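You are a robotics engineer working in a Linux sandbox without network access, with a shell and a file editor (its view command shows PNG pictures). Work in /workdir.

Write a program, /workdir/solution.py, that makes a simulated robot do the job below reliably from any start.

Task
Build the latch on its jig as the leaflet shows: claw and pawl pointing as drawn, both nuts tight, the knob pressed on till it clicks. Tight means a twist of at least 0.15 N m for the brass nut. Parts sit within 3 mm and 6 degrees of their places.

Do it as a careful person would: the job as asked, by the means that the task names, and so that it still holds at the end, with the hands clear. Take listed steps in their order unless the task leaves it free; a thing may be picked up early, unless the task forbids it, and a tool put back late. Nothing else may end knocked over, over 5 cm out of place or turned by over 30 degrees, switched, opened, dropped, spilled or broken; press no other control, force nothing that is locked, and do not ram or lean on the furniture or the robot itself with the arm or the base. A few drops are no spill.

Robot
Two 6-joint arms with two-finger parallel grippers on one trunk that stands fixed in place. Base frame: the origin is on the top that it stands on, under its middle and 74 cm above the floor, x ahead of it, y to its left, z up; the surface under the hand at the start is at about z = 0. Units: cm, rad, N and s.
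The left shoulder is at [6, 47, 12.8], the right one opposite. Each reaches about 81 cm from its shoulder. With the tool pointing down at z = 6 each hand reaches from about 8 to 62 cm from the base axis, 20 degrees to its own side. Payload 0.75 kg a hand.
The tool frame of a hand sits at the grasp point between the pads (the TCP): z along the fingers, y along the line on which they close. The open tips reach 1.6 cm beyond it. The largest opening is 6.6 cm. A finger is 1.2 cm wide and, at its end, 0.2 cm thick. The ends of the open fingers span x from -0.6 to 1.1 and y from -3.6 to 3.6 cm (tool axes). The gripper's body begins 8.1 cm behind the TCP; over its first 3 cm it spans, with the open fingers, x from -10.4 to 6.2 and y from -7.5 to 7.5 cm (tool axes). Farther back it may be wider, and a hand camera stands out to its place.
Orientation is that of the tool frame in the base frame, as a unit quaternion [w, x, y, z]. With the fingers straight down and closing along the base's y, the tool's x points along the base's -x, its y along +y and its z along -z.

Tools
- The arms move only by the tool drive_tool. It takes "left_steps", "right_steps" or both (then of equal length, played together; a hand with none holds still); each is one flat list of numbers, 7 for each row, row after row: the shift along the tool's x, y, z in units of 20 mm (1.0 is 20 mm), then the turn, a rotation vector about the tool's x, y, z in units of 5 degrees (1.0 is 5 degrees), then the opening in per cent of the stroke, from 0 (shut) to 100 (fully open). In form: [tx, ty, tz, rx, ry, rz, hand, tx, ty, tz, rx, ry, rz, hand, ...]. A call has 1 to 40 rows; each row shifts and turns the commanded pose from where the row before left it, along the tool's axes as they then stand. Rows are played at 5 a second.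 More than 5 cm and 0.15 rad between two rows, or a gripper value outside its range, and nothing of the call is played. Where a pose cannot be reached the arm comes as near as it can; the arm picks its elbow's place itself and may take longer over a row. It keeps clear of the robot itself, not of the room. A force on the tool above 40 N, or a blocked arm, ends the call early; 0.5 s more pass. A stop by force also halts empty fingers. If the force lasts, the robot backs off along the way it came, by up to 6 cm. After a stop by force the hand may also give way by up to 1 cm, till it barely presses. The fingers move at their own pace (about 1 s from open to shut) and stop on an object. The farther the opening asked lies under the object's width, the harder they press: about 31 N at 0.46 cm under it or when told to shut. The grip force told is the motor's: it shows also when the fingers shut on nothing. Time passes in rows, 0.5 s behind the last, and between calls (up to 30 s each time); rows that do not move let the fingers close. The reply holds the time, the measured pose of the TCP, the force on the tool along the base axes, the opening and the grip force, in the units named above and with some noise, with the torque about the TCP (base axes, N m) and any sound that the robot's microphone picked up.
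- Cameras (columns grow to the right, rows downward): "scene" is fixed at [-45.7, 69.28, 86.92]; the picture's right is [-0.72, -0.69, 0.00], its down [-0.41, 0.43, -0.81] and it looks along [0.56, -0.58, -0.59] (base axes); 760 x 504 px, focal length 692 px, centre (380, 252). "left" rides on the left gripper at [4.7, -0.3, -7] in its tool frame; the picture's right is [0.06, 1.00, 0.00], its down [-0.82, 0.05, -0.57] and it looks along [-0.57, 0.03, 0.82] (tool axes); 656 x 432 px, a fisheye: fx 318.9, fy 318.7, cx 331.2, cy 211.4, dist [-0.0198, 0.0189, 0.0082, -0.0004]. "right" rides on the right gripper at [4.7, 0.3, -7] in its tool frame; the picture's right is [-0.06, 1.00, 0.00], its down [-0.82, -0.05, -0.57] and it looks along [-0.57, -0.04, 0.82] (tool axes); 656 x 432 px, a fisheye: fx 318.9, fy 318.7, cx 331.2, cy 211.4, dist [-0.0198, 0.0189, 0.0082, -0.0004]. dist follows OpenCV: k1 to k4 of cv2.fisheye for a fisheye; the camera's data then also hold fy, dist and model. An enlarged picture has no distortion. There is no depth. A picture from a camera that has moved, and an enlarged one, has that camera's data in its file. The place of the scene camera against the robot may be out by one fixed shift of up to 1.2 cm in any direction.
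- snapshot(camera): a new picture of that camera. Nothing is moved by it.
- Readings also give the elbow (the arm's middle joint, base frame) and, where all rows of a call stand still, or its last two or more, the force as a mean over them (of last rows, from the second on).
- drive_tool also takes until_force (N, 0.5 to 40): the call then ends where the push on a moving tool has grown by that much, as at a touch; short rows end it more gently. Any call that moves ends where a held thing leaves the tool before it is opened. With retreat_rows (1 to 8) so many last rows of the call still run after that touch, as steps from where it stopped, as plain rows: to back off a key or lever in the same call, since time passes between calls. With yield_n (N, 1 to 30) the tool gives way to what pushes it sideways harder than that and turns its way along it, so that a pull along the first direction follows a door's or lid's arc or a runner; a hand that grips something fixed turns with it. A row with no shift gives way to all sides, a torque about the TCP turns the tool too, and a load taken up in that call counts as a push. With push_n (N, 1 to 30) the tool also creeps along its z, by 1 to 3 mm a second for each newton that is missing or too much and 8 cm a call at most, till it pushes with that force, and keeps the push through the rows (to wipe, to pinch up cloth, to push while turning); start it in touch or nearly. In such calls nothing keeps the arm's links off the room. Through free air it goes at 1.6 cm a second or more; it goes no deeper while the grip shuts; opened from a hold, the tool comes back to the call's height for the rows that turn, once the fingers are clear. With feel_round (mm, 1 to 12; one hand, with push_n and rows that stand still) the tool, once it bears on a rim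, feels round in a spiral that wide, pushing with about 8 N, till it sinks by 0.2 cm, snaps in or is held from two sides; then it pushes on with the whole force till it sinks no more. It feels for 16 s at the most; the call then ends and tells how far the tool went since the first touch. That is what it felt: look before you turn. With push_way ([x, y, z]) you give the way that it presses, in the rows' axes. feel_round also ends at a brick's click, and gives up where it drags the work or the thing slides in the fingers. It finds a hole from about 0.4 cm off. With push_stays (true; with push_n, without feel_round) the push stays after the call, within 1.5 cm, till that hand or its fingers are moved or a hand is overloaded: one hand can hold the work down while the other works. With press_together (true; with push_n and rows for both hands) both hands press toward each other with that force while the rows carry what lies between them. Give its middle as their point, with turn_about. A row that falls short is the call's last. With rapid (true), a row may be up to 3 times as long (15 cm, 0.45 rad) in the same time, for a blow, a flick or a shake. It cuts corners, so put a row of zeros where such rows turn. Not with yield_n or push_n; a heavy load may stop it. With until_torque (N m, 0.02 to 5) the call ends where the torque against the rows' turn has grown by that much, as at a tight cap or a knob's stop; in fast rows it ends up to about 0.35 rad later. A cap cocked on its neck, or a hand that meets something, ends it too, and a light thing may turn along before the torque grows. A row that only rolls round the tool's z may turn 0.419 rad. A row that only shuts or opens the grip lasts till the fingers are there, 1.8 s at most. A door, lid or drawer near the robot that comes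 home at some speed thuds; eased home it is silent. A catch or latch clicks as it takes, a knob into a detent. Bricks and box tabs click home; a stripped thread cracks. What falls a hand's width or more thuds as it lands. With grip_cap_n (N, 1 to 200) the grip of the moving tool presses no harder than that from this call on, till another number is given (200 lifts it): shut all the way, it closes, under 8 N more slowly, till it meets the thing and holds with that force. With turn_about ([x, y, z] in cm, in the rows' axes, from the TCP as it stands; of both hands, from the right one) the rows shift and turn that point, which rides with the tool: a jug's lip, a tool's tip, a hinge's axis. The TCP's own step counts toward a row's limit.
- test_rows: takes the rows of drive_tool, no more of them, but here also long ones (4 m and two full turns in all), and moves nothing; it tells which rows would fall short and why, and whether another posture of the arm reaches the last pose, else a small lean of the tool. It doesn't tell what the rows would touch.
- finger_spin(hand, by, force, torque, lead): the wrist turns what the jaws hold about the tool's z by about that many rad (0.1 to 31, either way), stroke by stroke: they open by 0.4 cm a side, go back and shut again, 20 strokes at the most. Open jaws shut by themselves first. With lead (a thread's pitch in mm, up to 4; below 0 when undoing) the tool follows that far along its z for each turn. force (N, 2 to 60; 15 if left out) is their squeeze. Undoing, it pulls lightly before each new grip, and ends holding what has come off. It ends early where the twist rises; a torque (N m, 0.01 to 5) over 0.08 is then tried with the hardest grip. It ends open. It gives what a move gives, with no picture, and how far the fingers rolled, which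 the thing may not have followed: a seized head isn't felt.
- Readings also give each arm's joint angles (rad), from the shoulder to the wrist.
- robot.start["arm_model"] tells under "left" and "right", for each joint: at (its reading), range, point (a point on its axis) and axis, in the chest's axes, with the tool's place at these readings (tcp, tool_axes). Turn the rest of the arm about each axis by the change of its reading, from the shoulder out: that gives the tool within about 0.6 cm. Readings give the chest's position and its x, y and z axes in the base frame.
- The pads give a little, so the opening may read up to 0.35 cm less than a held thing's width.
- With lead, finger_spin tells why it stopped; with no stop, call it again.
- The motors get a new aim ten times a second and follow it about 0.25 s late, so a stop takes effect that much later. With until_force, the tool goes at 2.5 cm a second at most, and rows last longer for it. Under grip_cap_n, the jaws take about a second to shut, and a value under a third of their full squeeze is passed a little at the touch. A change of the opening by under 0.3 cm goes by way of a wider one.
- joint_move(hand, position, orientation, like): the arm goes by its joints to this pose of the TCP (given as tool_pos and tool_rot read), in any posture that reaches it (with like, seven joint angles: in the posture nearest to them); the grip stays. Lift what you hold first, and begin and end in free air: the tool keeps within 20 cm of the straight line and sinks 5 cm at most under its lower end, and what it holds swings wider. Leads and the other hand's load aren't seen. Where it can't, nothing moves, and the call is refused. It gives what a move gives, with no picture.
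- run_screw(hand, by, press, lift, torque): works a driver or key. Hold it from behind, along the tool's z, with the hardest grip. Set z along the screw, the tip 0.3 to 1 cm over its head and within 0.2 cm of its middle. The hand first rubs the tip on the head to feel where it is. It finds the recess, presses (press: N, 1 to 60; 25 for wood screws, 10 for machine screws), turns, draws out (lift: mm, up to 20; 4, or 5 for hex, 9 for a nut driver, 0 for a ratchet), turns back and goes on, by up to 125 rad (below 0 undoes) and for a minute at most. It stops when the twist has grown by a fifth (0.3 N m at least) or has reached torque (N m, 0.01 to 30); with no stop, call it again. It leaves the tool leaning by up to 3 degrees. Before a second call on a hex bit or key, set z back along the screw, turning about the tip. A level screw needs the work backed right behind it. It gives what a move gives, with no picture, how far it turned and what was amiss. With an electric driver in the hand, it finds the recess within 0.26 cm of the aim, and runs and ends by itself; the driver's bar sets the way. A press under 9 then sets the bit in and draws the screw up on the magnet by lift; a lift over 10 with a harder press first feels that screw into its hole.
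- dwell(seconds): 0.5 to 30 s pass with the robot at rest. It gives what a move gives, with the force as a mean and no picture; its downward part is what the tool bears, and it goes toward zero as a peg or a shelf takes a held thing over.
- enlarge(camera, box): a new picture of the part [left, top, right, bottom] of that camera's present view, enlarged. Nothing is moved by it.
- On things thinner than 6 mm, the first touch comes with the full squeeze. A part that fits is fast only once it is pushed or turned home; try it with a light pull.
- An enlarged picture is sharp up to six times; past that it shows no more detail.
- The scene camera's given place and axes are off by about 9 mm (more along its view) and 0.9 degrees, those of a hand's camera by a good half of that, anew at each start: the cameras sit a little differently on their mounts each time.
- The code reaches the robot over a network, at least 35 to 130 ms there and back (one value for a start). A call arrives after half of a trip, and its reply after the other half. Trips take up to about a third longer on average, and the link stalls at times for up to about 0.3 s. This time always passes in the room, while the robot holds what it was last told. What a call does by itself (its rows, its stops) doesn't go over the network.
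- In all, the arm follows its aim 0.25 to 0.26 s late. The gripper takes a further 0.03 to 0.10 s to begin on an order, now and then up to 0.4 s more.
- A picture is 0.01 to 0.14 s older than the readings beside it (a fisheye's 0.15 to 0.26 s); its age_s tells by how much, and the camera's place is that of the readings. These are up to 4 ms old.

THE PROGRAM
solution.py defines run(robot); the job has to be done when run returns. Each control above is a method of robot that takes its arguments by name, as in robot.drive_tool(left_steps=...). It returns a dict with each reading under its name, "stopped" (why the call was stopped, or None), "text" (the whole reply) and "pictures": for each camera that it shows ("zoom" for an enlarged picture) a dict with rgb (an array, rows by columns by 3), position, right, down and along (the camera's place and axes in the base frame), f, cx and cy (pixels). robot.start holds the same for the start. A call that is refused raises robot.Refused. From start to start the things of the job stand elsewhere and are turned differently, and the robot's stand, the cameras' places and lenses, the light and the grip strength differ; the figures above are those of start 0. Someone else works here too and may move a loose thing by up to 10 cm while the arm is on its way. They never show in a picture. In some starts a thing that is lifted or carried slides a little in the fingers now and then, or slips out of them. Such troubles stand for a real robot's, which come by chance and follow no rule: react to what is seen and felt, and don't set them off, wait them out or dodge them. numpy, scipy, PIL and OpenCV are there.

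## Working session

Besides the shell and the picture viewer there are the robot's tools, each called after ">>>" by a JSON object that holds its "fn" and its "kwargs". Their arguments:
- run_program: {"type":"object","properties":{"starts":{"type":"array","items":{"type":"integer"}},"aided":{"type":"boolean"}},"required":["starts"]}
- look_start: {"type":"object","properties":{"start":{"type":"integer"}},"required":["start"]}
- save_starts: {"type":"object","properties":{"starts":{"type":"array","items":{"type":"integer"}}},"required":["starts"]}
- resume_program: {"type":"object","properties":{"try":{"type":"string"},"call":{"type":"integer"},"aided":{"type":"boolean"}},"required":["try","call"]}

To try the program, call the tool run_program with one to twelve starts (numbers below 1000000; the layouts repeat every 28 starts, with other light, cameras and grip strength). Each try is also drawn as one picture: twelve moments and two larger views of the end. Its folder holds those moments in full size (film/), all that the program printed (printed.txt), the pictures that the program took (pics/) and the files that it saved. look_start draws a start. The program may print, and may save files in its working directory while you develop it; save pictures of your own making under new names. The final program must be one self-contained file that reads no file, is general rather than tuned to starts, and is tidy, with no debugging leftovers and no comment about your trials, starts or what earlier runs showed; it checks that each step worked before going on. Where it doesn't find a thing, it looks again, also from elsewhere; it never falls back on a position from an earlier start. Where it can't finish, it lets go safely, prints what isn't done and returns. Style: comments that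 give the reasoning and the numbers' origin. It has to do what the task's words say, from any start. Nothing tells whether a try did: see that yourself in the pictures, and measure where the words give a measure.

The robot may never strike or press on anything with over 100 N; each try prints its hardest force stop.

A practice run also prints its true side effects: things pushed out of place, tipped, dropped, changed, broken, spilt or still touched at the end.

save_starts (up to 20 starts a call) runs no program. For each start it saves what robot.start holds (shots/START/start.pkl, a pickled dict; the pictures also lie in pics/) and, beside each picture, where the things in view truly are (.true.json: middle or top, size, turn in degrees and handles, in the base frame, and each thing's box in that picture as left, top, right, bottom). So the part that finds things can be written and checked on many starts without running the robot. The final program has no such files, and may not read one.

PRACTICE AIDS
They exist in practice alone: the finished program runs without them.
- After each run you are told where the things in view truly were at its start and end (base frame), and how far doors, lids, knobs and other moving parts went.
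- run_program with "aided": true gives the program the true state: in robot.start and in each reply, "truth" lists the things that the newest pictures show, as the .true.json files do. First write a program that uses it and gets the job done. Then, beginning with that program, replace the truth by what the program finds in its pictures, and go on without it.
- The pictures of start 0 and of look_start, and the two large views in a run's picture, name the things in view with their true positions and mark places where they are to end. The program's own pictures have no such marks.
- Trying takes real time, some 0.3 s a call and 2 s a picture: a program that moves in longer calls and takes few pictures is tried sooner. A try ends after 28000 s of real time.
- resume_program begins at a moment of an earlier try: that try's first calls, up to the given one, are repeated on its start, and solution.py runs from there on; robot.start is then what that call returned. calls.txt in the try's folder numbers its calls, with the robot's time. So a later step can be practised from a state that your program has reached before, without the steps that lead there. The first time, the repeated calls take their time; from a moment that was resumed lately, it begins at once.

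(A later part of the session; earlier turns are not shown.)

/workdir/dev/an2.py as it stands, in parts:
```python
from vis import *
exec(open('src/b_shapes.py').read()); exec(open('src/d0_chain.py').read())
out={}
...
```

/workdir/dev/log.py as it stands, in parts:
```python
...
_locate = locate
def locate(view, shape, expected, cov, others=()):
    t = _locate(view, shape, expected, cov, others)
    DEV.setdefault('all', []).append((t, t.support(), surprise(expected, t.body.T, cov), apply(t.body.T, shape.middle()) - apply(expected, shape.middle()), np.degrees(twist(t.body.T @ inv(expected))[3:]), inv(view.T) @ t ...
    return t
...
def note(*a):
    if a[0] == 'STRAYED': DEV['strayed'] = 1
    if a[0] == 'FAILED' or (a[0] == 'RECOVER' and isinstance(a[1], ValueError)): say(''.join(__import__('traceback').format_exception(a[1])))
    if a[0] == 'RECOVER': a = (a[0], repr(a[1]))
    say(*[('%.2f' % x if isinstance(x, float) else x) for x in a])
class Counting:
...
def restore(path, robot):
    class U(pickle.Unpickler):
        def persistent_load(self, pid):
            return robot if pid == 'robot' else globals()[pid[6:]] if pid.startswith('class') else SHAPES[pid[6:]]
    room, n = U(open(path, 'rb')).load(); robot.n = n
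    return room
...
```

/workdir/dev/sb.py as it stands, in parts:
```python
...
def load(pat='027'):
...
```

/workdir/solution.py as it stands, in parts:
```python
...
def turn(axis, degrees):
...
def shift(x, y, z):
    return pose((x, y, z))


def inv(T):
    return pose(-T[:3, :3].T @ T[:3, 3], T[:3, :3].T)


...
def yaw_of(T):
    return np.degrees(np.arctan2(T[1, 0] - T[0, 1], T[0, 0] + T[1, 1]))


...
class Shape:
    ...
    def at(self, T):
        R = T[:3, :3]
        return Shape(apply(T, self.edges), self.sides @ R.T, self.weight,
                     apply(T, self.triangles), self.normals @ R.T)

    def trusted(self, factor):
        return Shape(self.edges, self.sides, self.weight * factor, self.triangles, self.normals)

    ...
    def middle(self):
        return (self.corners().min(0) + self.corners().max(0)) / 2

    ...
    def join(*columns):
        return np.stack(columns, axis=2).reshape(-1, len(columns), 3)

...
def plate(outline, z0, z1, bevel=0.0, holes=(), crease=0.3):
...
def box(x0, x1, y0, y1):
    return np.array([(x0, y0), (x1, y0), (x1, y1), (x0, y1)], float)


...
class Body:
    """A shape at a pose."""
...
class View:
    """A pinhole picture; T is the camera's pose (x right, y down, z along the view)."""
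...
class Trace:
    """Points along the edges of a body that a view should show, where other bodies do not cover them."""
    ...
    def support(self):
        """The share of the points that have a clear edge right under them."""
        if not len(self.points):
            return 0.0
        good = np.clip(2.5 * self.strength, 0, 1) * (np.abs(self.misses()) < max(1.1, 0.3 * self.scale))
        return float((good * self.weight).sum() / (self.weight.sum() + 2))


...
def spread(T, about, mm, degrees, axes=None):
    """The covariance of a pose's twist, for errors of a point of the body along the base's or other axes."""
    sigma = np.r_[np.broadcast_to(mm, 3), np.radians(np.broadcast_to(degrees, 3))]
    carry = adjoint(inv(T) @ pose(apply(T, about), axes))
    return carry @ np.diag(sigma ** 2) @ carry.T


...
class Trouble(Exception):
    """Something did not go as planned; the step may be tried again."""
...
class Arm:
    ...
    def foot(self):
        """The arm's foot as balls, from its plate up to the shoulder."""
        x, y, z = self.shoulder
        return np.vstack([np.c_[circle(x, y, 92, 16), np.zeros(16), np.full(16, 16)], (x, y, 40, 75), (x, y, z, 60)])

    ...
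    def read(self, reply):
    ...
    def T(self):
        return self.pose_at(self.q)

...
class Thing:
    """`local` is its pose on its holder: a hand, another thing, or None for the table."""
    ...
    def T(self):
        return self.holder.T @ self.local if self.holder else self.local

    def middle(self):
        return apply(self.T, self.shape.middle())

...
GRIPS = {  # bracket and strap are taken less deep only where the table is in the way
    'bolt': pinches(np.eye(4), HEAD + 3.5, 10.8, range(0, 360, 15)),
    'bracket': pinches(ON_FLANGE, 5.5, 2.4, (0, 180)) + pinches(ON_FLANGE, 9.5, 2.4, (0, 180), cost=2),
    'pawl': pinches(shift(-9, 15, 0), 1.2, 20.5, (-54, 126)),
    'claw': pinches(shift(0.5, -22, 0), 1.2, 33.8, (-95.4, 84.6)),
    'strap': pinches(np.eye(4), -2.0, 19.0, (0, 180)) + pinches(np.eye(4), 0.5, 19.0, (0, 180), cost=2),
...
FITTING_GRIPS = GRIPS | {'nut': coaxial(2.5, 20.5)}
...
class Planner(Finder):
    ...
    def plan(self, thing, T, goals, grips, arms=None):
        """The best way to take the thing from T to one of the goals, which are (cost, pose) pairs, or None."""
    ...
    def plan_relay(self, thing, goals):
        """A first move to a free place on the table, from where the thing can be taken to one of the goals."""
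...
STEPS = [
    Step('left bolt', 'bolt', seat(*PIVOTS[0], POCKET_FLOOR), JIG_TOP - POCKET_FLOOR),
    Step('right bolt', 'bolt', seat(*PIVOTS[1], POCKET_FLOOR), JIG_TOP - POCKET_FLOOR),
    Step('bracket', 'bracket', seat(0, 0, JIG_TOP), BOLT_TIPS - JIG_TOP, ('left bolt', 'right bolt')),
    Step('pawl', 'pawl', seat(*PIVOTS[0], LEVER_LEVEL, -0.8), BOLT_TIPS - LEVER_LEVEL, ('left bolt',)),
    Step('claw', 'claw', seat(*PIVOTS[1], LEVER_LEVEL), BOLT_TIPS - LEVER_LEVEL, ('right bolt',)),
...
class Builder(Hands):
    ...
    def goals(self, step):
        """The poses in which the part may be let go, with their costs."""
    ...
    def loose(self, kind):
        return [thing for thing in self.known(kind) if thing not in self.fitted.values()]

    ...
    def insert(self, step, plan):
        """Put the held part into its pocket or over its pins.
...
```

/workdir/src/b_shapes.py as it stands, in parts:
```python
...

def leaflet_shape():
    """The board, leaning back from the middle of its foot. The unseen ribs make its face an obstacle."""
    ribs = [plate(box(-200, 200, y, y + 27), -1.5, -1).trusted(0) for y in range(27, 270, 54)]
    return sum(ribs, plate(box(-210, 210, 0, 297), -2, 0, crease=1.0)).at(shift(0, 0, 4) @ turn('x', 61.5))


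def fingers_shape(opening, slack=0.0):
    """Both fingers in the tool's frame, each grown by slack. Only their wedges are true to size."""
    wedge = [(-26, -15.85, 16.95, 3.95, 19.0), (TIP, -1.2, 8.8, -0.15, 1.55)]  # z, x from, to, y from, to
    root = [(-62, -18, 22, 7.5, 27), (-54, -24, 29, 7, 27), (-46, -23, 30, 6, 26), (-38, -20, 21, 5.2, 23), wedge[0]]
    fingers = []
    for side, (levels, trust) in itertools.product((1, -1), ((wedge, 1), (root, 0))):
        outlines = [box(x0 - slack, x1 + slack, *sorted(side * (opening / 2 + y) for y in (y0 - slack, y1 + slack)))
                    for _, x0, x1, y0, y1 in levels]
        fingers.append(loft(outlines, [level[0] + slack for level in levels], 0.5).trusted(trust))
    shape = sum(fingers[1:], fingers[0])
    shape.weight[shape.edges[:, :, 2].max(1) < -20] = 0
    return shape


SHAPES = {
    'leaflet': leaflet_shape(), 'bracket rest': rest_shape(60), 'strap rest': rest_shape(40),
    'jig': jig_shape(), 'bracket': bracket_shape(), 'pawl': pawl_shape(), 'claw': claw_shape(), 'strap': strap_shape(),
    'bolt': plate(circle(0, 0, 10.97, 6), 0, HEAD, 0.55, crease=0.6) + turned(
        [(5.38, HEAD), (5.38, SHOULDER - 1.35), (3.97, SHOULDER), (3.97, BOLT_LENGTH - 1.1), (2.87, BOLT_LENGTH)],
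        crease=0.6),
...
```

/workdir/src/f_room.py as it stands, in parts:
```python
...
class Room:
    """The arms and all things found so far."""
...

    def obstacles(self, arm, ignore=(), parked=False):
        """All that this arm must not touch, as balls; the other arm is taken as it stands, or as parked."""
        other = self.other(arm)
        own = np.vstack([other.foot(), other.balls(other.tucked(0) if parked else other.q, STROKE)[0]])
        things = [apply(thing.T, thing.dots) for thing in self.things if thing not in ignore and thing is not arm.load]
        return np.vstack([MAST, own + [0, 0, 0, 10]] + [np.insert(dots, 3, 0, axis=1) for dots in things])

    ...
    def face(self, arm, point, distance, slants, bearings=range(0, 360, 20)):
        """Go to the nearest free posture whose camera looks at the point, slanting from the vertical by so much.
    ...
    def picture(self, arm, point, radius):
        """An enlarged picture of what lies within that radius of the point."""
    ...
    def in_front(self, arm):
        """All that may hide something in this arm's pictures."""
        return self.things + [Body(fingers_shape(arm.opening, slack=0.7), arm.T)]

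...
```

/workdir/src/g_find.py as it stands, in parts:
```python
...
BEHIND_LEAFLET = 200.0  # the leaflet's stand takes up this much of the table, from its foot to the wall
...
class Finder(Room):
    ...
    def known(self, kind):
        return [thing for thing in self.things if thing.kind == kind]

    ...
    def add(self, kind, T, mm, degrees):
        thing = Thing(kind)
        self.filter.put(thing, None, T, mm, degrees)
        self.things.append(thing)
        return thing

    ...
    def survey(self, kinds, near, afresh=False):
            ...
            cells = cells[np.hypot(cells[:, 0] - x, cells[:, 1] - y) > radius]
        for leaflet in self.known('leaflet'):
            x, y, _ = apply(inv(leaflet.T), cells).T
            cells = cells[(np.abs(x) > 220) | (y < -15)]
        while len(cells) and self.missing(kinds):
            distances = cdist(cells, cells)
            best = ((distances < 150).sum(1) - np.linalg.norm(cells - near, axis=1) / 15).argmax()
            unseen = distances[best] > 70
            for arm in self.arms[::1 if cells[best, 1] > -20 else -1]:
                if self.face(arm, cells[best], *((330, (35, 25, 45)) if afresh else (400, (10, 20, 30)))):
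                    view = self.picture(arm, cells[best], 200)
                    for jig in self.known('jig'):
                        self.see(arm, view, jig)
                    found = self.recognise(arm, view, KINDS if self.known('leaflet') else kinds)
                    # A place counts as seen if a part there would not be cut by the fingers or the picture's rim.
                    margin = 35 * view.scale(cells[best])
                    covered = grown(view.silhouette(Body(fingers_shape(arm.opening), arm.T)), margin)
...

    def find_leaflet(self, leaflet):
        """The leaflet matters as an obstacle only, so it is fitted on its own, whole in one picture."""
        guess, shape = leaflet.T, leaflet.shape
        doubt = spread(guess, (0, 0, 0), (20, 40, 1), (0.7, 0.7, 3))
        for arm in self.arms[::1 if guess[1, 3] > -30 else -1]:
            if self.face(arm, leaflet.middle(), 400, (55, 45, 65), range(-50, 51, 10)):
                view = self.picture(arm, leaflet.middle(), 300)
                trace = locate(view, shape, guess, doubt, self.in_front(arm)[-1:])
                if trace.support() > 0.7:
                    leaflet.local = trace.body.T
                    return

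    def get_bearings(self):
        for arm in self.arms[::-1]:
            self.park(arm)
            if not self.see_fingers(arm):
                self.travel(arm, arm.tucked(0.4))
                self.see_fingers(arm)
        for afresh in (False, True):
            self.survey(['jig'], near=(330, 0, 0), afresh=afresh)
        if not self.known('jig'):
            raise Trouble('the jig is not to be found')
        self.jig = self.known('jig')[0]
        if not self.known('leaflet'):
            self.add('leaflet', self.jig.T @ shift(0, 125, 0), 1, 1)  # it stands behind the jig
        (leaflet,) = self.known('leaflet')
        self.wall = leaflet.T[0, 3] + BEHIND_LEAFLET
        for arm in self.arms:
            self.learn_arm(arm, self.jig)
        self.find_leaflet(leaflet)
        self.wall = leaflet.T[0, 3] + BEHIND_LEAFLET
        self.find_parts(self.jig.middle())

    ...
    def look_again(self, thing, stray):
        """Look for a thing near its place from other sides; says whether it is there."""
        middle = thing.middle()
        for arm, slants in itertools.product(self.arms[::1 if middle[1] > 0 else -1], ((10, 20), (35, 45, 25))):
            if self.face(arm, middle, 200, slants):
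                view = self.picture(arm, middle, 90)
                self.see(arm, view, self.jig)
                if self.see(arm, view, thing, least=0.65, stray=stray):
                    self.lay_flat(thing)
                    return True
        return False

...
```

```bash
cd /workdir; cp -r src old/src_after_034; python3 - <<'E'
import re
p='src/b_shapes.py'; s=open(p).read()
old=s[s.index('def leaflet_shape'):s.index('def fingers_shape')]
new='''def leaflet_shape():
    """The A3 board with its nine printed frames, leaning back from its foot. Unseen ribs make its face an obstacle."""
    frames = [plate(box(x, x + 134.4, y, y + 86.4), -0.3, 0.1, crease=0.5).trusted(0.5)
              for x in (-201.6, -67.2, 67.2) for y in (8, 94.4, 180.8)]
    ribs = [plate(box(-200, 200, y, y + 27), -1.5, -1).trusted(0) for y in range(27, 270, 54)]
    board = plate(box(-210, 210, 0, 297), -2, 0, crease=1.0)
    return sum(frames + ribs, board).at(shift(0, 0, 9.5) @ turn('x', 59.8))


'''
open(p,'w').write(s.replace(old,new))
p='src/g_find.py'; s=open(p).read()
old=s[s.index('    def find_leaflet'):s.index('    def get_bearings')]
new='''    def find_leaflet(self, leaflet):
        """The leaflet is fitted on its own, as it is only an obstacle. Its columns look alike, hence the guesses."""
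        guesses = [leaflet.T @ shift(x, 0, 0) for x in range(-120, 121, 60)]
        doubt = spread(leaflet.T, (0, 0, 0), (20, 25, 2), (0.7, 0.7, 3))
        for (distance, least), arm in itertools.product(((400, 0.86), (450, 0.75)), self.nearest(leaflet.middle())):
            if self.face(arm, leaflet.middle(), distance, (55, 45, 65), range(-50, 51, 10)):
                view, fingers = self.picture(arm, leaflet.middle(), 300), self.in_front(arm)[-1:]
                best = max((locate(view, leaflet.shape, T, doubt, fingers) for T in guesses), key=Trace.support)
                note('LEAFLET', best.support(), best.shown, (inv(self.jig.T) @ best.body.T)[:3, 3])
                if best.support() > least:
                    leaflet.local = best.body.T
                    return
        raise Trouble('the leaflet is not to be found')

'''
s=s.replace(old,new)
s=s.replace("self.arms[::1 if cells[best, 1] > -20 else -1]","self.nearest(cells[best])").replace("self.arms[::1 if middle[1] > 0 else -1]","self.nearest(middle)")
s=s.replace("""            self.add('leaflet', self.jig.T @ shift(0, 125, 0), 1, 1)  # it stands behind the jig
""","""            # Till the leaflet has been seen, the hands keep out of the room behind the jig.
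            self.add('leaflet', self.jig.T @ shift(0, 125, 0), 1, 1)
""")
open(p,'w').write(s)
p='src/f_room.py'; s=open(p).read()
s=s.replace('''    def obstacles(self''','''    def nearest(self, point):
        """Both arms, the one on that point's side first."""
        return self.arms if point[1] > -20 else self.arms[::-1]

    def obstacles(self''',1)
open(p,'w').write(s)
E
./mk.sh dev/log.py dev/full.py
cat > dev/lf7.py <<'E'
import sys, pickle, time, glob, os, json
sys.path.insert(0,'/workdir')
import solution as S, numpy as np, cv2
from solution import *
S.say=lambda *a:None
S.Room.permitted=lambda *a:True
shape=SHAPES['leaflet']
class R: start=None
prev={'bracket':'right_bolt','pawl':'bracket','claw':'pawl','strap':'claw','left nut':'strap','right nut':'left_nut','knob':'right_nut'}
done=set()
for c in pickle.load(open('dev/leaf.pkl','rb'))[int(sys.argv[1])::2]:
    v=View(c['pic']); v.T=c['T']; t0=time.time()
    others=[Body(fingers_shape(c['opening'],0.7),c['tool'])]
    L=c['jig']@shift(0,125,0)
    doubt = spread(L, (0, 0, 0), (20, 25, 2), (0.7, 0.7, 3))
    ts=[S._locate(v,shape,L@shift(dx,0,0),doubt,others) for dx in range(-120,121,60)]
    t=max(ts,key=Trace.support)
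    rel=inv(c['jig'])@t.body.T
    out=[]
    for step in STEPS[2:]:
        p='runs/%s/cp_%s.pkl'%(c['name'],prev[step.name])
        if not os.path.exists(p): continue
        b=S.restore(p,S.Counting(R())); b.clearance=0
        for a in b.arms: a.__dict__.setdefault('setbacks',[])
        (l,)=b.known('leaflet'); r=[]
        for new in (0,1):
            if new: l.local=t.body.T; l.dots=Thing('leaflet').dots; b.wall=l.T[0,3]+BEHIND_LEAFLET
            pl=[b.plan(th,th.T,b.goals(step),FITTING_GRIPS[step.kind]) for th in b.loose(step.kind)]
            pl=[x.cost for x in pl if x]
            r.append('%.1f'%min(pl) if pl else '-')
        out.append(step.name[:5]+' '+'>'.join(r))
    print(c['name'], np.round(rel[:3,3]), 'sup %.2f'%t.support(), ' '.join(out), flush=True)
E
(python3 dev/lf7.py 0 > /tmp/l0.txt 2>&1 &); python3 dev/lf7.py 1 > /tmp/l1.txt 2>&1; sleep 20; cat /tmp/l0.txt /tmp/l1.txt
```

```text
2368 solution.py
025_start35 [  9. 132.  -1.] sup 0.99 brack ->- pawl 1.2>1.2 claw 1.0>1.0 strap 2.3>2.3 left  0.6>0.6 right ->- knob 0.8>0.8
025_start37 [-21. 148.   2.] sup 0.99 brack 2.7>2.7
025_start48 [ -4. 133.   0.] sup 0.99 brack 3.2>3.3 pawl 1.4>- claw 2.5>2.5 strap 1.6>1.6 left  0.5>0.5 right 0.5>0.5 knob 0.5>0.5
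027_start37 [-21. 148.   2.] sup 0.99 brack 0.7>0.7 pawl 1.4>1.4 claw ->- strap 1.7>1.7 left  0.5>0.5 right 0.5>0.5 knob 0.5>0.5
027_start57 [ 25. 132.   2.] sup 0.99 brack 6.5>6.5 pawl 1.1>1.1 claw 0.9>0.9 strap 1.6>1.6 left  0.9>0.9 right ->- knob 1.2>1.2
027_start59 [-23. 142.  -2.] sup 0.98 brack 1.1>1.1 pawl 0.5>0.5
027_start61 [-20. 137.   2.] sup 0.99 brack 4.5>4.5 pawl 1.6>1.6
027_start63 [ 10. 133.  -1.] sup 0.99 brack ->- pawl 1.2>1.2 claw 1.0>1.0 strap 1.3>1.3 left  0.6>0.6 right ->- knob 0.8>0.8
027_start67 [-47. 135.   1.] sup 0.99 brack ->- pawl 0.7>0.7 claw 1.0>1.0 strap 2.1>2.1 left  0.5>0.5 right 0.6>0.6 knob 0.6>0.6
032_start201 [-21. 137.   2.] sup 0.99 brack 4.4>4.4 pawl 1.5>1.5 claw 1.0>1.0 strap 1.5>1.5 left  0.6>0.6 right 1.0>1.0 knob 0.7>0.7
032_start203 [  9. 132.  -1.] sup 0.99 brack ->- pawl 0.7>0.7 claw 1.2>1.2 strap 1.3>1.3 left  0.6>0.6 right ->- knob 0.8>0.8
032_start205 [-22. 149.   1.] sup 0.99 brack 0.8>0.8 pawl 1.5>1.5 claw ->- strap 1.5>1.5 left  0.5>0.5 right 0.5>0.5 knob 0.6>0.6
032_start207 [-42. 134.  -0.] sup 0.98 brack ->- pawl 0.8>0.8 claw 1.0>1.0 strap 1.6>1.6 left  0.5>0.5 right 0.5>0.5 knob 0.6>0.6
032_start209 [-47. 133.   1.] sup 0.99 brack 1.7>1.7 pawl 0.9>0.9 claw 1.2>1.2 strap 2.3>2.3 left  0.5>0.5 right 1.1>1.1 knob 0.6>0.6
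025_start36 [-109.  107.    2.] sup 0.94 brack 2.9>3.8 pawl 0.8>0.8 claw 1.1>1.1 strap 2.2>2.2 left  0.5>0.5 right 0.5>0.5 knob 0.8>0.9
025_start41 [-47. 133.   2.] sup 0.99 brack 1.7>1.7 pawl 1.4>1.4 claw 0.9>0.9 strap 2.0>2.0 left  0.5>0.5 right 1.0>1.0 knob 0.6>0.6
025_start50 [ 30. 125.   1.] sup 0.99 brack 1.4>2.0 pawl ->- claw 1.7>1.7 strap 2.8>2.8 left  0.5>0.5 right 0.9>0.9 knob 3.5>3.5
027_start56 [ 17. 139.   1.] sup 0.99 brack 4.5>4.5
027_start58 [  9. 119.   2.] sup 0.98 brack 1.8>1.8 pawl 3.1>3.1 claw 1.6>1.6 strap 2.9>2.9 left  ->- right ->- knob 2.0>2.0
027_start60 [ -3. 145.   1.] sup 0.98 brack 3.2>3.2 pawl 1.1>1.1 claw 1.0>1.0 strap 2.1>2.1 left  1.0>1.0 right 0.6>0.6 knob 0.9>0.9
027_start62 [ -3. 145.   0.] sup 0.98 brack 0.6>0.6 pawl 0.6>0.6 claw 3.3>3.3 strap 1.8>1.8 left  0.5>0.5 right 1.0>1.0 knob 0.5>0.5
027_start66 [ 86. 122.   2.] sup 0.96 brack 1.5>1.5 pawl 3.5>3.5 claw 1.6>1.6 strap 3.4>3.4
032_start200 [ -2. 145.   1.] sup 0.99 brack 3.2>3.2 pawl 1.1>1.1 claw 0.9>0.9 strap 1.7>1.7 left  0.9>0.9 right 0.6>0.6 knob 0.8>0.8
032_start202 [ -1. 146.   1.] sup 0.99 brack 0.6>0.6 pawl 0.5>0.5 claw 1.9>1.9 strap 1.8>1.8 left  0.5>0.5 right 0.9>0.9 knob 0.5>0.5
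032_start204 [-110.  103.    1.] sup 0.89 brack 3.8>4.4 pawl 0.7>0.7 claw 1.1>1.1 strap 1.9>1.9 left  0.5>0.5 right 0.5>0.5 knob 0.9>0.9
032_start206 [ 87. 121.   2.] sup 0.98 brack 1.2>1.5 pawl 0.7>0.7 claw 0.8>0.8 strap 1.7>1.7 left  0.5>0.5 right 0.5>0.5 knob 0.6>0.6
032_start208 [ 42. 146.   2.] sup 0.98 brack 0.5>0.5 pawl 0.7>0.7 claw 1.0>1.0 strap 1.8>1.8 left  0.5>0.5 right ->- knob 0.5>0.5
032_start210 [ -4. 146.   2.] sup 0.98 brack 1.3>1.3 pawl 1.2>1.2 claw 0.7>0.7 strap 1.1>1.1 left  ->- right 0.7>0.7 knob 1.1>1.1
```

```bash
cd /workdir; tail -1 /tmp/l0.txt; cat > dev/lf8.py <<'E'
import sys, pickle, time, glob, os, json
sys.path.insert(0,'/workdir')
import solution as S, numpy as np, cv2
from solution import *
S.say=lambda *a:None
S.Room.permitted=lambda *a:True
class R: start=None
for cp in ('bearings','bracket'):
  b=S.restore('runs/025_start48/cp_%s.pkl'%cp,S.Counting(R())); b.clearance=0
  for a in b.arms: a.__dict__.setdefault('setbacks',[])
  (l,)=b.known('leaflet'); l.local=b.jig.T@shift(-4,133,0)@turn('z',.8); l.dots=Thing('leaflet').dots
  for t in b.things: print(t.kind,np.round((inv(b.jig.T)@t.T)[:3,3]),round(yaw_of(inv(b.jig.T)@t.T)), end='; ')
  print()
  th=b.loose('pawl')[0]; step=STEPS[3]
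  for cl in (0,-.6,-1.2):
    b.clearance=cl
    p=b.plan(th,th.T,b.goals(step),FITTING_GRIPS['pawl']); q=b.plan(th,th.T,[(0,th.T)],GRIPS['pawl']); print(cp,cl,p and p.cost,q and q.cost)
  b.clearance=0
  r=b.plan_relay(th,b.goals(step)); print('relay',r and r.cost)
E
python3 dev/lf8.py; grep -n "PLAN\|RELAY\|RECOVER" runs/025_start48/log.txt
```

```text
032_start211 [ 61. 124.   1.] sup 0.99 brack 1.9>2.5 pawl 1.0>1.0 claw 1.2>1.2 strap 1.6>1.6 left  0.7>0.7 right 0.5>0.5 knob 0.9>0.9
jig [0. 0. 0.] 0; leaflet [ -4. 133.   0.] 1; bracket [-101. -107.    9.] 67; bracket rest [-134.  -50.   -0.] 168; claw [20. 69. -0.] -139; bolt [125.   9.  -0.] 87; bolt [-143.   68.   -0.] 136; nut [ 196. -105.   -0.] 90; nut [  55. -110.   -0.] 90; strap [195.  58.   6.] 175; strap rest [195.  58.  -0.] 175; pawl [281. 185.   0.] -45; knob [  30. -225.   -0.] 90; 
bearings 0 None 0.18659707470237097
bearings -0.6 6.446584042355132 0.18317900799843198
bearings -1.2 3.444809840356401 0.17988391233675954
relay 2.9228781886748867
jig [0. 0. 0.] 0; leaflet [ -4. 133.   0.] 1; bracket [ 1. -0. 31.] 0; bracket rest [-134.  -51.   -1.] 168; bolt [-34.  -3.  22.] 60; bolt [35.  4. 21.] -120; nut [ 195. -105.    0.] 90; nut [  55. -109.   -0.] 90; strap [195.  59.   7.] 175; strap rest [196.  58.   0.] 175; pawl [281. 185.   1.] -45; knob [  30. -225.   -0.] 90; claw [-244. -139.   -1.] -51; 
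bracket 0 None 0.18341981032618254
bracket -0.6 6.715387974587475 0.1801161237997783
bracket -1.2 3.5868749664236192 0.17692934108943056
relay 1.1677188449146474
35:   86 RELAY claw right 3.22 0.44 [166.64 113.76   0.  ] 0.01 0.00
45:  111 RECOVER Missing('the claw is lost from sight')
52:  140 RELAY claw right 10.62 0.25 [162.54 125.49   8.4 ] 179.18 180.00
54:  155 RECOVER Missing('the claw is lost from sight')
60:  173 RELAY claw right 12.44 1.78 [137.07 145.15  42.39] 179.88 75.00
79:  242 PLAN left bolt right 0.82 0.11 0.06
121:  298 PLAN right bolt right 1.08 0.11 0.06
160:  357 PLAN bracket left 3.17 1.78 0.07
209:  424 PLAN pawl right 1.41 0.00 0.15
260:  508 PLAN claw right 2.48 0.44 0.15
308:  568 PLAN strap right 1.58 0.11 0.11
351:  617 PLAN left nut right 0.49 0.00 0.10
438:  812 PLAN right nut right 0.53 0.00 0.10
537: 1010 PLAN knob right 0.49 0.00 0.10
```

>>> {"fn": "run_program", "kwargs": {"starts": [212,213,214,215,216,217,218,219,220,221,222,223], "aided": false}}

```text
start 212: the program ran to its end; ended at 1186 s after 674 calls; force stops 0; side effects: none; picture: runs/035_start212/film.png
truly, at the start (base frame, cm): latch bracket middle [31.2, 17.0, 1.1], turned 103.0 degrees; pivot bolt middle [41.6, -2.6, 1.8], turned 74.0 degrees; pivot bolt middle [17.3, -8.9, 1.8], turned 110.0 degrees; forked claw middle [21.2, -27.5, 0.4], turned 119.0 degrees; latch pawl middle [35.4, -10.9, 1.0], turned 45.0 degrees; cover strap middle [45.7, -25.0, 1.4], turned -87.0 degrees; brass nut middle [33.3, -18.3, 0.8], turned -80.0 degrees; brass nut middle [40.2, -31.6, 0.8], turned -48.0 degrees; release knob middle [21.1, -2.7, 1.3], turned -23.0 degrees; leaflet middle [56.7, 2.6, 13.3], turned -88.0 degrees; bracket rest middle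 [38.3, 20.7, 0.6], turned -78.0 degrees; strap rest middle [45.7, -25.0, 0.6], turned -87.0 degrees
truly, at the end (base frame, cm): latch bracket middle [33.5, 3.0, 4.1], turned -90.0 degrees; pivot bolt middle [33.3, -0.7, 4.0], turned -32.0 degrees; pivot bolt middle [32.6, 6.1, 4.0], turned 88.0 degrees; forked claw middle [31.6, -0.6, 3.7], turned -91.0 degrees; latch pawl middle [33.9, 5.1, 4.3], turned -91.0 degrees; cover strap middle [32.9, 2.7, 4.3], turned 95.0 degrees; brass nut middle [32.6, 6.1, 5.3], turned 108.0 degrees; brass nut middle [33.3, -0.7, 5.3], turned 158.0 degrees; release knob middle [35.4, 7.9, 5.4], turned 67.0 degrees; strap rest middle [45.7, -25.0, 0.6], turned -87.0 degrees; bracket rest middle [38.4, 20.7, 0.6], turned -79.0 degrees

start 213: the program ran to its end; ended at 1233 s after 721 calls; force stops 0; side effects: none; picture: runs/035_start213/film.png
truly, at the start (base frame, cm): latch bracket middle [15.9, 25.5, 1.1], turned 113.0 degrees; pivot bolt middle [11.0, -6.7, 1.8], turned -78.0 degrees; pivot bolt middle [17.1, -8.9, 1.8], turned 75.0 degrees; forked claw middle [31.7, 17.8, 0.4], turned 145.0 degrees; latch pawl middle [5.8, -22.9, 1.0], turned -91.0 degrees; cover strap middle [28.9, -14.3, 1.4], turned -78.0 degrees; brass nut middle [37.4, -29.9, 0.8], turned -176.0 degrees; brass nut middle [22.1, 6.4, 0.8], turned 159.0 degrees; release knob middle [25.9, 13.6, 1.3], turned -3.0 degrees; leaflet middle [57.4, 1.5, 13.3], turned -89.0 degrees; bracket rest middle [33.0, 30.0, 0.6], turned -90.0 degrees; strap rest middle [28.9, -14.3, 0.6], turned -78.0 degrees
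truly, at the end (base frame, cm): latch bracket middle [33.4, 3.0, 4.1], turned -89.0 degrees; pivot bolt middle [33.3, -0.7, 4.0], turned -154.0 degrees; pivot bolt middle [32.6, 6.1, 4.0], turned -34.0 degrees; forked claw middle [31.6, -0.6, 3.7], turned -89.0 degrees; latch pawl middle [34.0, 5.2, 4.3], turned -88.0 degrees; cover strap middle [32.9, 2.7, 4.3], turned -84.0 degrees; brass nut middle [33.3, -0.7, 5.3], turned 29.0 degrees; brass nut middle [32.6, 6.1, 5.3], turned 43.0 degrees; release knob middle [35.3, 8.0, 5.4], turned 161.0 degrees; bracket rest middle [33.0, 30.0, 0.6], turned -90.0 degrees; strap rest middle [28.9, -14.3, 0.6], turned -78.0 degrees

start 214: the program ran to its end; ended at 1097 s after 613 calls; force stops 0; side effects: none; picture: runs/035_start214/film.png
truly, at the start (base frame, cm): latch bracket middle [17.6, 18.7, 1.1], turned -178.0 degrees; pivot bolt middle [22.1, 3.6, 1.8], turned 150.0 degrees; pivot bolt middle [43.6, 12.8, 1.8], turned 171.0 degrees; forked claw middle [50.2, -35.1, 0.4], turned 82.0 degrees; latch pawl middle [11.7, -14.6, 1.0], turned 13.0 degrees; cover strap middle [40.5, -17.1, 1.4], turned -52.0 degrees; brass nut middle [42.9, 1.0, 0.8], turned 57.0 degrees; brass nut middle [20.1, -22.3, 0.8], turned -99.0 degrees; release knob middle [25.5, -17.8, 1.3], turned 129.0 degrees; bracket rest middle [33.0, 25.0, 0.6], turned -90.0 degrees; strap rest middle [40.5, -17.1, 0.6], turned -52.0 degrees; leaflet middle [57.4, -2.0, 13.3], turned -90.0 degrees
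truly, at the end (base frame, cm): latch bracket middle [33.4, -1.9, 4.1], turned -89.0 degrees; pivot bolt middle [32.6, 1.1, 4.0], turned 146.0 degrees; pivot bolt middle [33.3, -5.7, 4.0], turned 88.0 degrees; forked claw middle [31.5, -5.5, 3.7], turned -90.0 degrees; latch pawl middle [33.9, 0.1, 4.3], turned -89.0 degrees; cover strap middle [32.9, -2.3, 4.3], turned 96.0 degrees; brass nut middle [33.3, -5.7, 5.3], turned -52.0 degrees; brass nut middle [32.6, 1.1, 5.3], turned -121.0 degrees; release knob middle [35.4, 2.9, 5.4], turned 130.0 degrees; bracket rest middle [33.0, 25.0, 0.6], turned -90.0 degrees; strap rest middle [40.5, -17.1, 0.6], turned -52.0 degrees

start 215: the program ran to its end; ended at 1198 s after 766 calls; force stops 0; side effects: none; picture: runs/035_start215/film.png
truly, at the start (base frame, cm): latch bracket middle [23.9, 24.5, 1.6], turned -4.0 degrees; pivot bolt middle [41.9, -11.0, 1.8], turned -107.0 degrees; pivot bolt middle [13.8, 2.1, 1.8], turned 82.0 degrees; forked claw middle [20.9, 3.3, 0.4], turned 177.0 degrees; latch pawl middle [22.9, -10.0, 1.0], turned 81.0 degrees; cover strap middle [37.6, -27.5, 1.4], turned -72.0 degrees; brass nut middle [41.9, -20.2, 0.8], turned 164.0 degrees; brass nut middle [24.8, 9.2, 0.8], turned 150.0 degrees; release knob middle [19.0, -29.0, 1.3], turned -105.0 degrees; strap rest middle [37.6, -27.5, 0.6], turned -72.0 degrees; bracket rest middle [33.2, 21.1, 0.6], turned -117.0 degrees; leaflet middle [56.6, 6.2, 13.3], turned -92.0 degrees
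truly, at the end (base frame, cm): latch bracket middle [33.5, 3.1, 4.1], turned -90.0 degrees; pivot bolt middle [33.3, -0.7, 4.0], turned -95.0 degrees; pivot bolt middle [32.6, 6.1, 4.0], turned 146.0 degrees; forked claw middle [31.6, -0.5, 3.7], turned -91.0 degrees; latch pawl middle [33.9, 5.2, 4.3], turned -88.0 degrees; cover strap middle [32.9, 2.7, 4.3], turned -84.0 degrees; brass nut middle [33.3, -0.7, 5.3], turned 149.0 degrees; brass nut middle [32.6, 6.1, 5.3], turned 74.0 degrees; release knob middle [35.3, 8.0, 5.4], turned -74.0 degrees; strap rest middle [37.6, -27.5, 0.6], turned -72.0 degrees; bracket rest middle [33.2, 21.1, 0.6], turned -117.0 degrees

start 216: the program ran to its end; ended at 1243 s after 782 calls; force stops 0; side effects: none; picture: runs/035_start216/film.png
truly, at the start (base frame, cm): latch bracket middle [16.9, -1.6, 1.8], turned -23.0 degrees; pivot bolt middle [28.9, -24.8, 1.8], turned 164.0 degrees; pivot bolt middle [34.7, 1.9, 1.8], turned -73.0 degrees; forked claw middle [36.3, -13.2, 0.4], turned 132.0 degrees; latch pawl middle [46.7, -42.1, 1.0], turned -134.0 degrees; cover strap middle [33.8, -32.2, 1.4], turned -95.0 degrees; brass nut middle [17.6, -31.8, 0.8], turned 31.0 degrees; brass nut middle [17.1, -17.8, 0.8], turned -101.0 degrees; release knob middle [5.5, -15.4, 1.3], turned 89.0 degrees; strap rest middle [33.8, -32.2, 0.6], turned -95.0 degrees; leaflet middle [51.2, -11.6, 13.3], turned -89.0 degrees
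truly, at the end (base frame, cm): latch bracket middle [28.4, -11.9, 4.1], turned -89.0 degrees; pivot bolt middle [27.6, -8.9, 4.0], turned 146.0 degrees; pivot bolt middle [28.3, -15.7, 4.0], turned -95.0 degrees; forked claw middle [26.6, -15.5, 3.7], turned -92.0 degrees; latch pawl middle [28.9, -9.9, 4.3], turned -89.0 degrees; cover strap middle [27.9, -12.3, 4.3], turned 96.0 degrees; brass nut middle [28.3, -15.7, 5.3], turned -150.0 degrees; brass nut middle [27.6, -8.9, 5.3], turned -102.0 degrees; release knob middle [30.3, -7.1, 5.4], turned -150.0 degrees; strap rest middle [33.7, -32.2, 0.6], turned -95.0 degrees; leaflet middle [51.2, -11.6, 13.3], turned -89.0 degrees

start 217: the program ran to its end; ended at 980 s after 592 calls; force stops 0; side effects: none; picture: runs/035_start217/film.png
truly, at the start (base frame, cm): latch bracket middle [31.0, 11.3, 1.7], turned -112.0 degrees; pivot bolt middle [48.5, 15.8, 1.8], turned 159.0 degrees; pivot bolt middle [11.7, 0.7, 1.8], turned 119.0 degrees; forked claw middle [36.6, -26.2, 0.4], turned 96.0 degrees; latch pawl middle [19.7, -31.1, 1.0], turned -142.0 degrees; cover strap middle [38.4, -39.6, 1.4], turned -73.0 degrees; brass nut middle [11.5, -13.4, 0.8], turned -66.0 degrees; brass nut middle [27.2, -38.8, 0.8], turned 144.0 degrees; release knob middle [32.2, -36.6, 1.3], turned -33.0 degrees; strap rest middle [38.4, -39.6, 0.6], turned -73.0 degrees; leaflet middle [53.3, -13.9, 13.3], turned -92.0 degrees
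truly, at the end (base frame, cm): latch bracket middle [33.4, -11.9, 4.1], turned -89.0 degrees; pivot bolt middle [33.3, -15.7, 4.0], turned 145.0 degrees; pivot bolt middle [32.6, -8.9, 4.0], turned 146.0 degrees; forked claw middle [31.6, -15.5, 3.7], turned -91.0 degrees; latch pawl middle [33.9, -9.9, 4.3], turned -89.0 degrees; cover strap middle [32.9, -12.3, 4.3], turned -84.0 degrees; brass nut middle [32.6, -8.9, 5.3], turned -128.0 degrees; brass nut middle [33.3, -15.7, 5.3], turned 16.0 degrees; release knob middle [35.4, -7.0, 5.4], turned -138.0 degrees; strap rest middle [38.3, -39.6, 0.6], turned -73.0 degrees; leaflet middle [53.3, -13.9, 13.3], turned -92.0 degrees

start 218: the program ran to its end; ended at 1213 s after 775 calls; force stops 0; side effects: none; picture: runs/035_start218/film.png
truly, at the start (base frame, cm): latch bracket middle [36.6, 23.8, 1.7], turned 35.0 degrees; pivot bolt middle [24.0, 15.1, 1.8], turned -162.0 degrees; pivot bolt middle [45.9, 10.8, 1.8], turned -172.0 degrees; forked claw middle [50.1, -21.6, 0.4], turned -9.0 degrees; latch pawl middle [36.7, -9.9, 1.0], turned -77.0 degrees; cover strap middle [34.4, -23.9, 1.4], turned -62.0 degrees; brass nut middle [22.6, 3.4, 0.8], turned -53.0 degrees; brass nut middle [13.2, -7.4, 0.8], turned -112.0 degrees; release knob middle [49.2, -27.5, 1.3], turned -94.0 degrees; bracket rest middle [40.1, 30.1, 0.6], turned -115.0 degrees; strap rest middle [34.4, -23.9, 0.6], turned -62.0 degrees; leaflet middle [60.3, 5.2, 13.3], turned -86.0 degrees
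truly, at the end (base frame, cm): latch bracket middle [38.5, 8.1, 4.1], turned -90.0 degrees; pivot bolt middle [37.6, 11.1, 4.0], turned -94.0 degrees; pivot bolt middle [38.3, 4.3, 4.0], turned -94.0 degrees; forked claw middle [36.6, 4.5, 3.7], turned -90.0 degrees; latch pawl middle [38.9, 10.1, 4.3], turned -89.0 degrees; cover strap middle [37.9, 7.7, 4.3], turned 96.0 degrees; brass nut middle [37.6, 11.1, 5.3], turned -51.0 degrees; brass nut middle [38.3, 4.3, 5.3], turned -169.0 degrees; release knob middle [40.4, 12.9, 5.4], turned -125.0 degrees; bracket rest middle [40.1, 30.1, 0.6], turned -115.0 degrees; strap rest middle [34.4, -23.9, 0.6], turned -62.0 degrees

start 219: the program ran to its end; ended at 1204 s after 736 calls; force stops 0; side effects: none; picture: runs/035_start219/film.png
truly, at the start (base frame, cm): latch bracket middle [28.2, 25.9, 2.1], turned -133.0 degrees; pivot bolt middle [21.6, -16.0, 1.8], turned -20.0 degrees; pivot bolt middle [24.9, 6.3, 1.8], turned 50.0 degrees; forked claw middle [39.3, -21.4, 0.4], turned -140.0 degrees; latch pawl middle [28.3, -19.9, 1.0], turned 110.0 degrees; cover strap middle [37.5, -37.3, 1.4], turned -115.0 degrees; brass nut middle [31.7, 7.5, 0.8], turned 142.0 degrees; brass nut middle [27.7, -10.5, 0.8], turned 124.0 degrees; release knob middle [15.4, -22.5, 1.3], turned 10.0 degrees; bracket rest middle [27.2, 22.3, 0.6], turned -118.0 degrees; leaflet middle [56.9, -7.2, 13.3], turned -91.0 degrees; strap rest middle [37.5, -37.3, 0.6], turned -115.0 degrees
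truly, at the end (base frame, cm): latch bracket middle [38.4, -7.0, 4.1], turned -89.0 degrees; pivot bolt middle [37.6, -3.9, 4.0], turned -154.0 degrees; pivot bolt middle [38.3, -10.7, 4.0], turned 25.0 degrees; forked claw middle [36.6, -10.6, 3.7], turned -90.0 degrees; latch pawl middle [38.9, -4.9, 4.3], turned -90.0 degrees; cover strap middle [37.9, -7.3, 4.3], turned 96.0 degrees; brass nut middle [38.3, -10.7, 5.3], turned -51.0 degrees; brass nut middle [37.6, -3.9, 5.3], turned 143.0 degrees; release knob middle [40.4, -2.1, 5.4], turned -22.0 degrees; strap rest middle [37.4, -37.4, 0.6], turned -115.0 degrees; bracket rest middle [27.2, 22.2, 0.6], turned -117.0 degrees

start 220: the program ran to its end; ended at 1551 s after 824 calls; force stops 0; side effects: none; picture: runs/035_start220/film.png
truly, at the start (base frame, cm): latch bracket middle [39.4, 26.4, 1.1], turned 70.0 degrees; pivot bolt middle [9.8, 6.4, 1.8], turned -52.0 degrees; pivot bolt middle [23.7, 20.0, 1.8], turned 102.0 degrees; forked claw middle [46.5, 8.9, 0.4], turned 108.0 degrees; latch pawl middle [25.1, -22.5, 1.0], turned -146.0 degrees; cover strap middle [38.7, -12.6, 1.4], turned -67.0 degrees; brass nut middle [23.8, -38.7, 0.8], turned 40.0 degrees; brass nut middle [27.3, 2.7, 0.8], turned -137.0 degrees; release knob middle [8.2, -8.9, 1.3], turned 97.0 degrees; bracket rest middle [43.5, 18.5, 0.6], turned -72.0 degrees; strap rest middle [38.7, -12.6, 0.6], turned -67.0 degrees; leaflet middle [61.5, 6.7, 13.3], turned -92.0 degrees
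truly, at the end (base frame, cm): latch bracket middle [38.5, 3.0, 4.1], turned -90.0 degrees; pivot bolt middle [38.3, -0.7, 4.0], turned -155.0 degrees; pivot bolt middle [37.6, 6.1, 4.0], turned -154.0 degrees; forked claw middle [36.6, -0.5, 3.7], turned -91.0 degrees; latch pawl middle [38.9, 5.1, 4.3], turned -91.0 degrees; cover strap middle [37.9, 2.7, 4.3], turned 96.0 degrees; brass nut middle [38.3, -0.7, 5.3], turned -169.0 degrees; brass nut middle [37.6, 6.1, 5.3], turned 178.0 degrees; release knob middle [40.5, 7.9, 5.4], turned -74.0 degrees; bracket rest middle [43.5, 18.5, 0.6], turned -72.0 degrees; strap rest middle [38.6, -12.6, 0.6], turned -67.0 degrees

start 221: the program ran to its end; ended at 1219 s after 763 calls; force stops 0; side effects: none; picture: runs/035_start221/film.png
truly, at the start (base frame, cm): latch bracket middle [30.0, 19.3, 2.3], turned 139.0 degrees; pivot bolt middle [29.2, 1.3, 1.8], turned -17.0 degrees; pivot bolt middle [41.1, 7.7, 1.8], turned 64.0 degrees; forked claw middle [42.5, -20.8, 0.4], turned -135.0 degrees; latch pawl middle [18.3, -21.9, 1.0], turned -148.0 degrees; cover strap middle [45.1, -36.4, 1.4], turned -74.0 degrees; brass nut middle [47.6, 3.4, 0.8], turned 153.0 degrees; brass nut middle [39.1, -26.8, 0.8], turned 110.0 degrees; release knob middle [51.1, -31.6, 1.3], turned 156.0 degrees; bracket rest middle [28.1, 16.5, 0.6], turned -83.0 degrees; leaflet middle [62.4, -7.0, 13.3], turned -90.0 degrees; strap rest middle [45.1, -36.4, 0.6], turned -74.0 degrees
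truly, at the end (base frame, cm): latch bracket middle [38.4, -6.9, 4.1], turned -89.0 degrees; pivot bolt middle [37.6, -3.9, 4.0], turned -94.0 degrees; pivot bolt middle [38.3, -10.7, 4.0], turned 87.0 degrees; forked claw middle [36.6, -10.5, 3.7], turned -91.0 degrees; latch pawl middle [38.9, -4.9, 4.3], turned -88.0 degrees; cover strap middle [37.9, -7.3, 4.3], turned -84.0 degrees; brass nut middle [38.3, -10.7, 5.3], turned -164.0 degrees; brass nut middle [37.6, -3.9, 5.3], turned 33.0 degrees; release knob middle [40.3, -2.0, 5.4], turned 142.0 degrees; strap rest middle [45.0, -36.4, 0.6], turned -74.0 degrees; bracket rest middle [28.1, 16.5, 0.6], turned -83.0 degrees

start 222: the program ran to its end; ended at 1394 s after 1035 calls; force stops 1, the hardest at 52 N; side effects: none; picture: runs/035_start222/film.png
truly, at the start (base frame, cm): latch bracket middle [21.7, 23.3, 1.1], turned 22.0 degrees; pivot bolt middle [38.1, 7.8, 1.8], turned -142.0 degrees; pivot bolt middle [6.3, 18.9, 1.8], turned -36.0 degrees; forked claw middle [26.9, -21.3, 0.4], turned 151.0 degrees; latch pawl middle [24.2, -11.8, 1.0], turned 28.0 degrees; cover strap middle [34.8, -22.0, 1.4], turned -96.0 degrees; brass nut middle [33.0, 19.2, 0.8], turned -44.0 degrees; brass nut middle [8.9, -12.2, 0.8], turned -54.0 degrees; release knob middle [14.3, -8.8, 1.3], turned 23.0 degrees; leaflet middle [51.8, -2.1, 13.3], turned -89.0 degrees; bracket rest middle [28.3, 30.4, 0.6], turned -80.0 degrees; strap rest middle [34.8, -22.0, 0.6], turned -96.0 degrees
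truly, at the end (base frame, cm): latch bracket middle [28.5, 3.0, 4.1], turned -90.0 degrees; pivot bolt middle [28.3, -0.7, 4.0], turned -33.0 degrees; pivot bolt middle [27.6, 6.1, 4.0], turned 86.0 degrees; forked claw middle [26.6, -0.6, 3.7], turned -90.0 degrees; latch pawl middle [28.9, 5.1, 4.3], turned -90.0 degrees; cover strap middle [27.9, 2.7, 4.3], turned 96.0 degrees; brass nut middle [27.6, 6.1, 5.3], turned -87.0 degrees; brass nut middle [28.3, -0.7, 5.3], turned -102.0 degrees; release knob middle [30.4, 7.9, 5.4], turned -67.0 degrees; bracket rest middle [28.3, 30.4, 0.6], turned -80.0 degrees; strap rest middle [34.8, -22.0, 0.6], turned -96.0 degrees

start 223: the program ran to its end; ended at 1053 s after 570 calls; force stops 0; side effects: none; picture: runs/035_start223/film.png
truly, at the start (base frame, cm): latch bracket middle [40.2, 9.1, 1.1], turned 158.0 degrees; pivot bolt middle [24.3, -16.3, 1.8], turned -2.0 degrees; pivot bolt middle [32.2, -20.0, 1.8], turned 133.0 degrees; forked claw middle [38.7, -54.3, 0.4], turned -69.0 degrees; latch pawl middle [29.7, -38.0, 1.0], turned -103.0 degrees; cover strap middle [43.1, -31.0, 1.4], turned -83.0 degrees; brass nut middle [22.4, -23.2, 0.8], turned 104.0 degrees; brass nut middle [24.9, -0.1, 0.8], turned 3.0 degrees; release knob middle [45.4, -20.0, 1.3], turned -75.0 degrees; bracket rest middle [38.0, 20.0, 0.6], turned -90.0 degrees; strap rest middle [43.1, -31.0, 0.6], turned -83.0 degrees; leaflet middle [62.7, -9.3, 13.3], turned -90.0 degrees
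truly, at the end (base frame, cm): latch bracket middle [38.4, -6.9, 4.1], turned -90.0 degrees; pivot bolt middle [38.3, -10.7, 4.0], turned -29.0 degrees; pivot bolt middle [37.6, -3.9, 4.0], turned 85.0 degrees; forked claw middle [36.5, -10.5, 3.7], turned -92.0 degrees; latch pawl middle [38.9, -4.9, 4.3], turned -90.0 degrees; cover strap middle [37.9, -7.3, 4.3], turned -84.0 degrees; brass nut middle [37.6, -3.9, 5.3], turned 169.0 degrees; brass nut middle [38.3, -10.7, 5.3], turned -129.0 degrees; release knob middle [40.4, -2.1, 5.4], turned -134.0 degrees; strap rest middle [43.1, -31.0, 0.6], turned -83.0 degrees; bracket rest middle [38.0, 20.0, 0.6], turned -90.0 degrees
```

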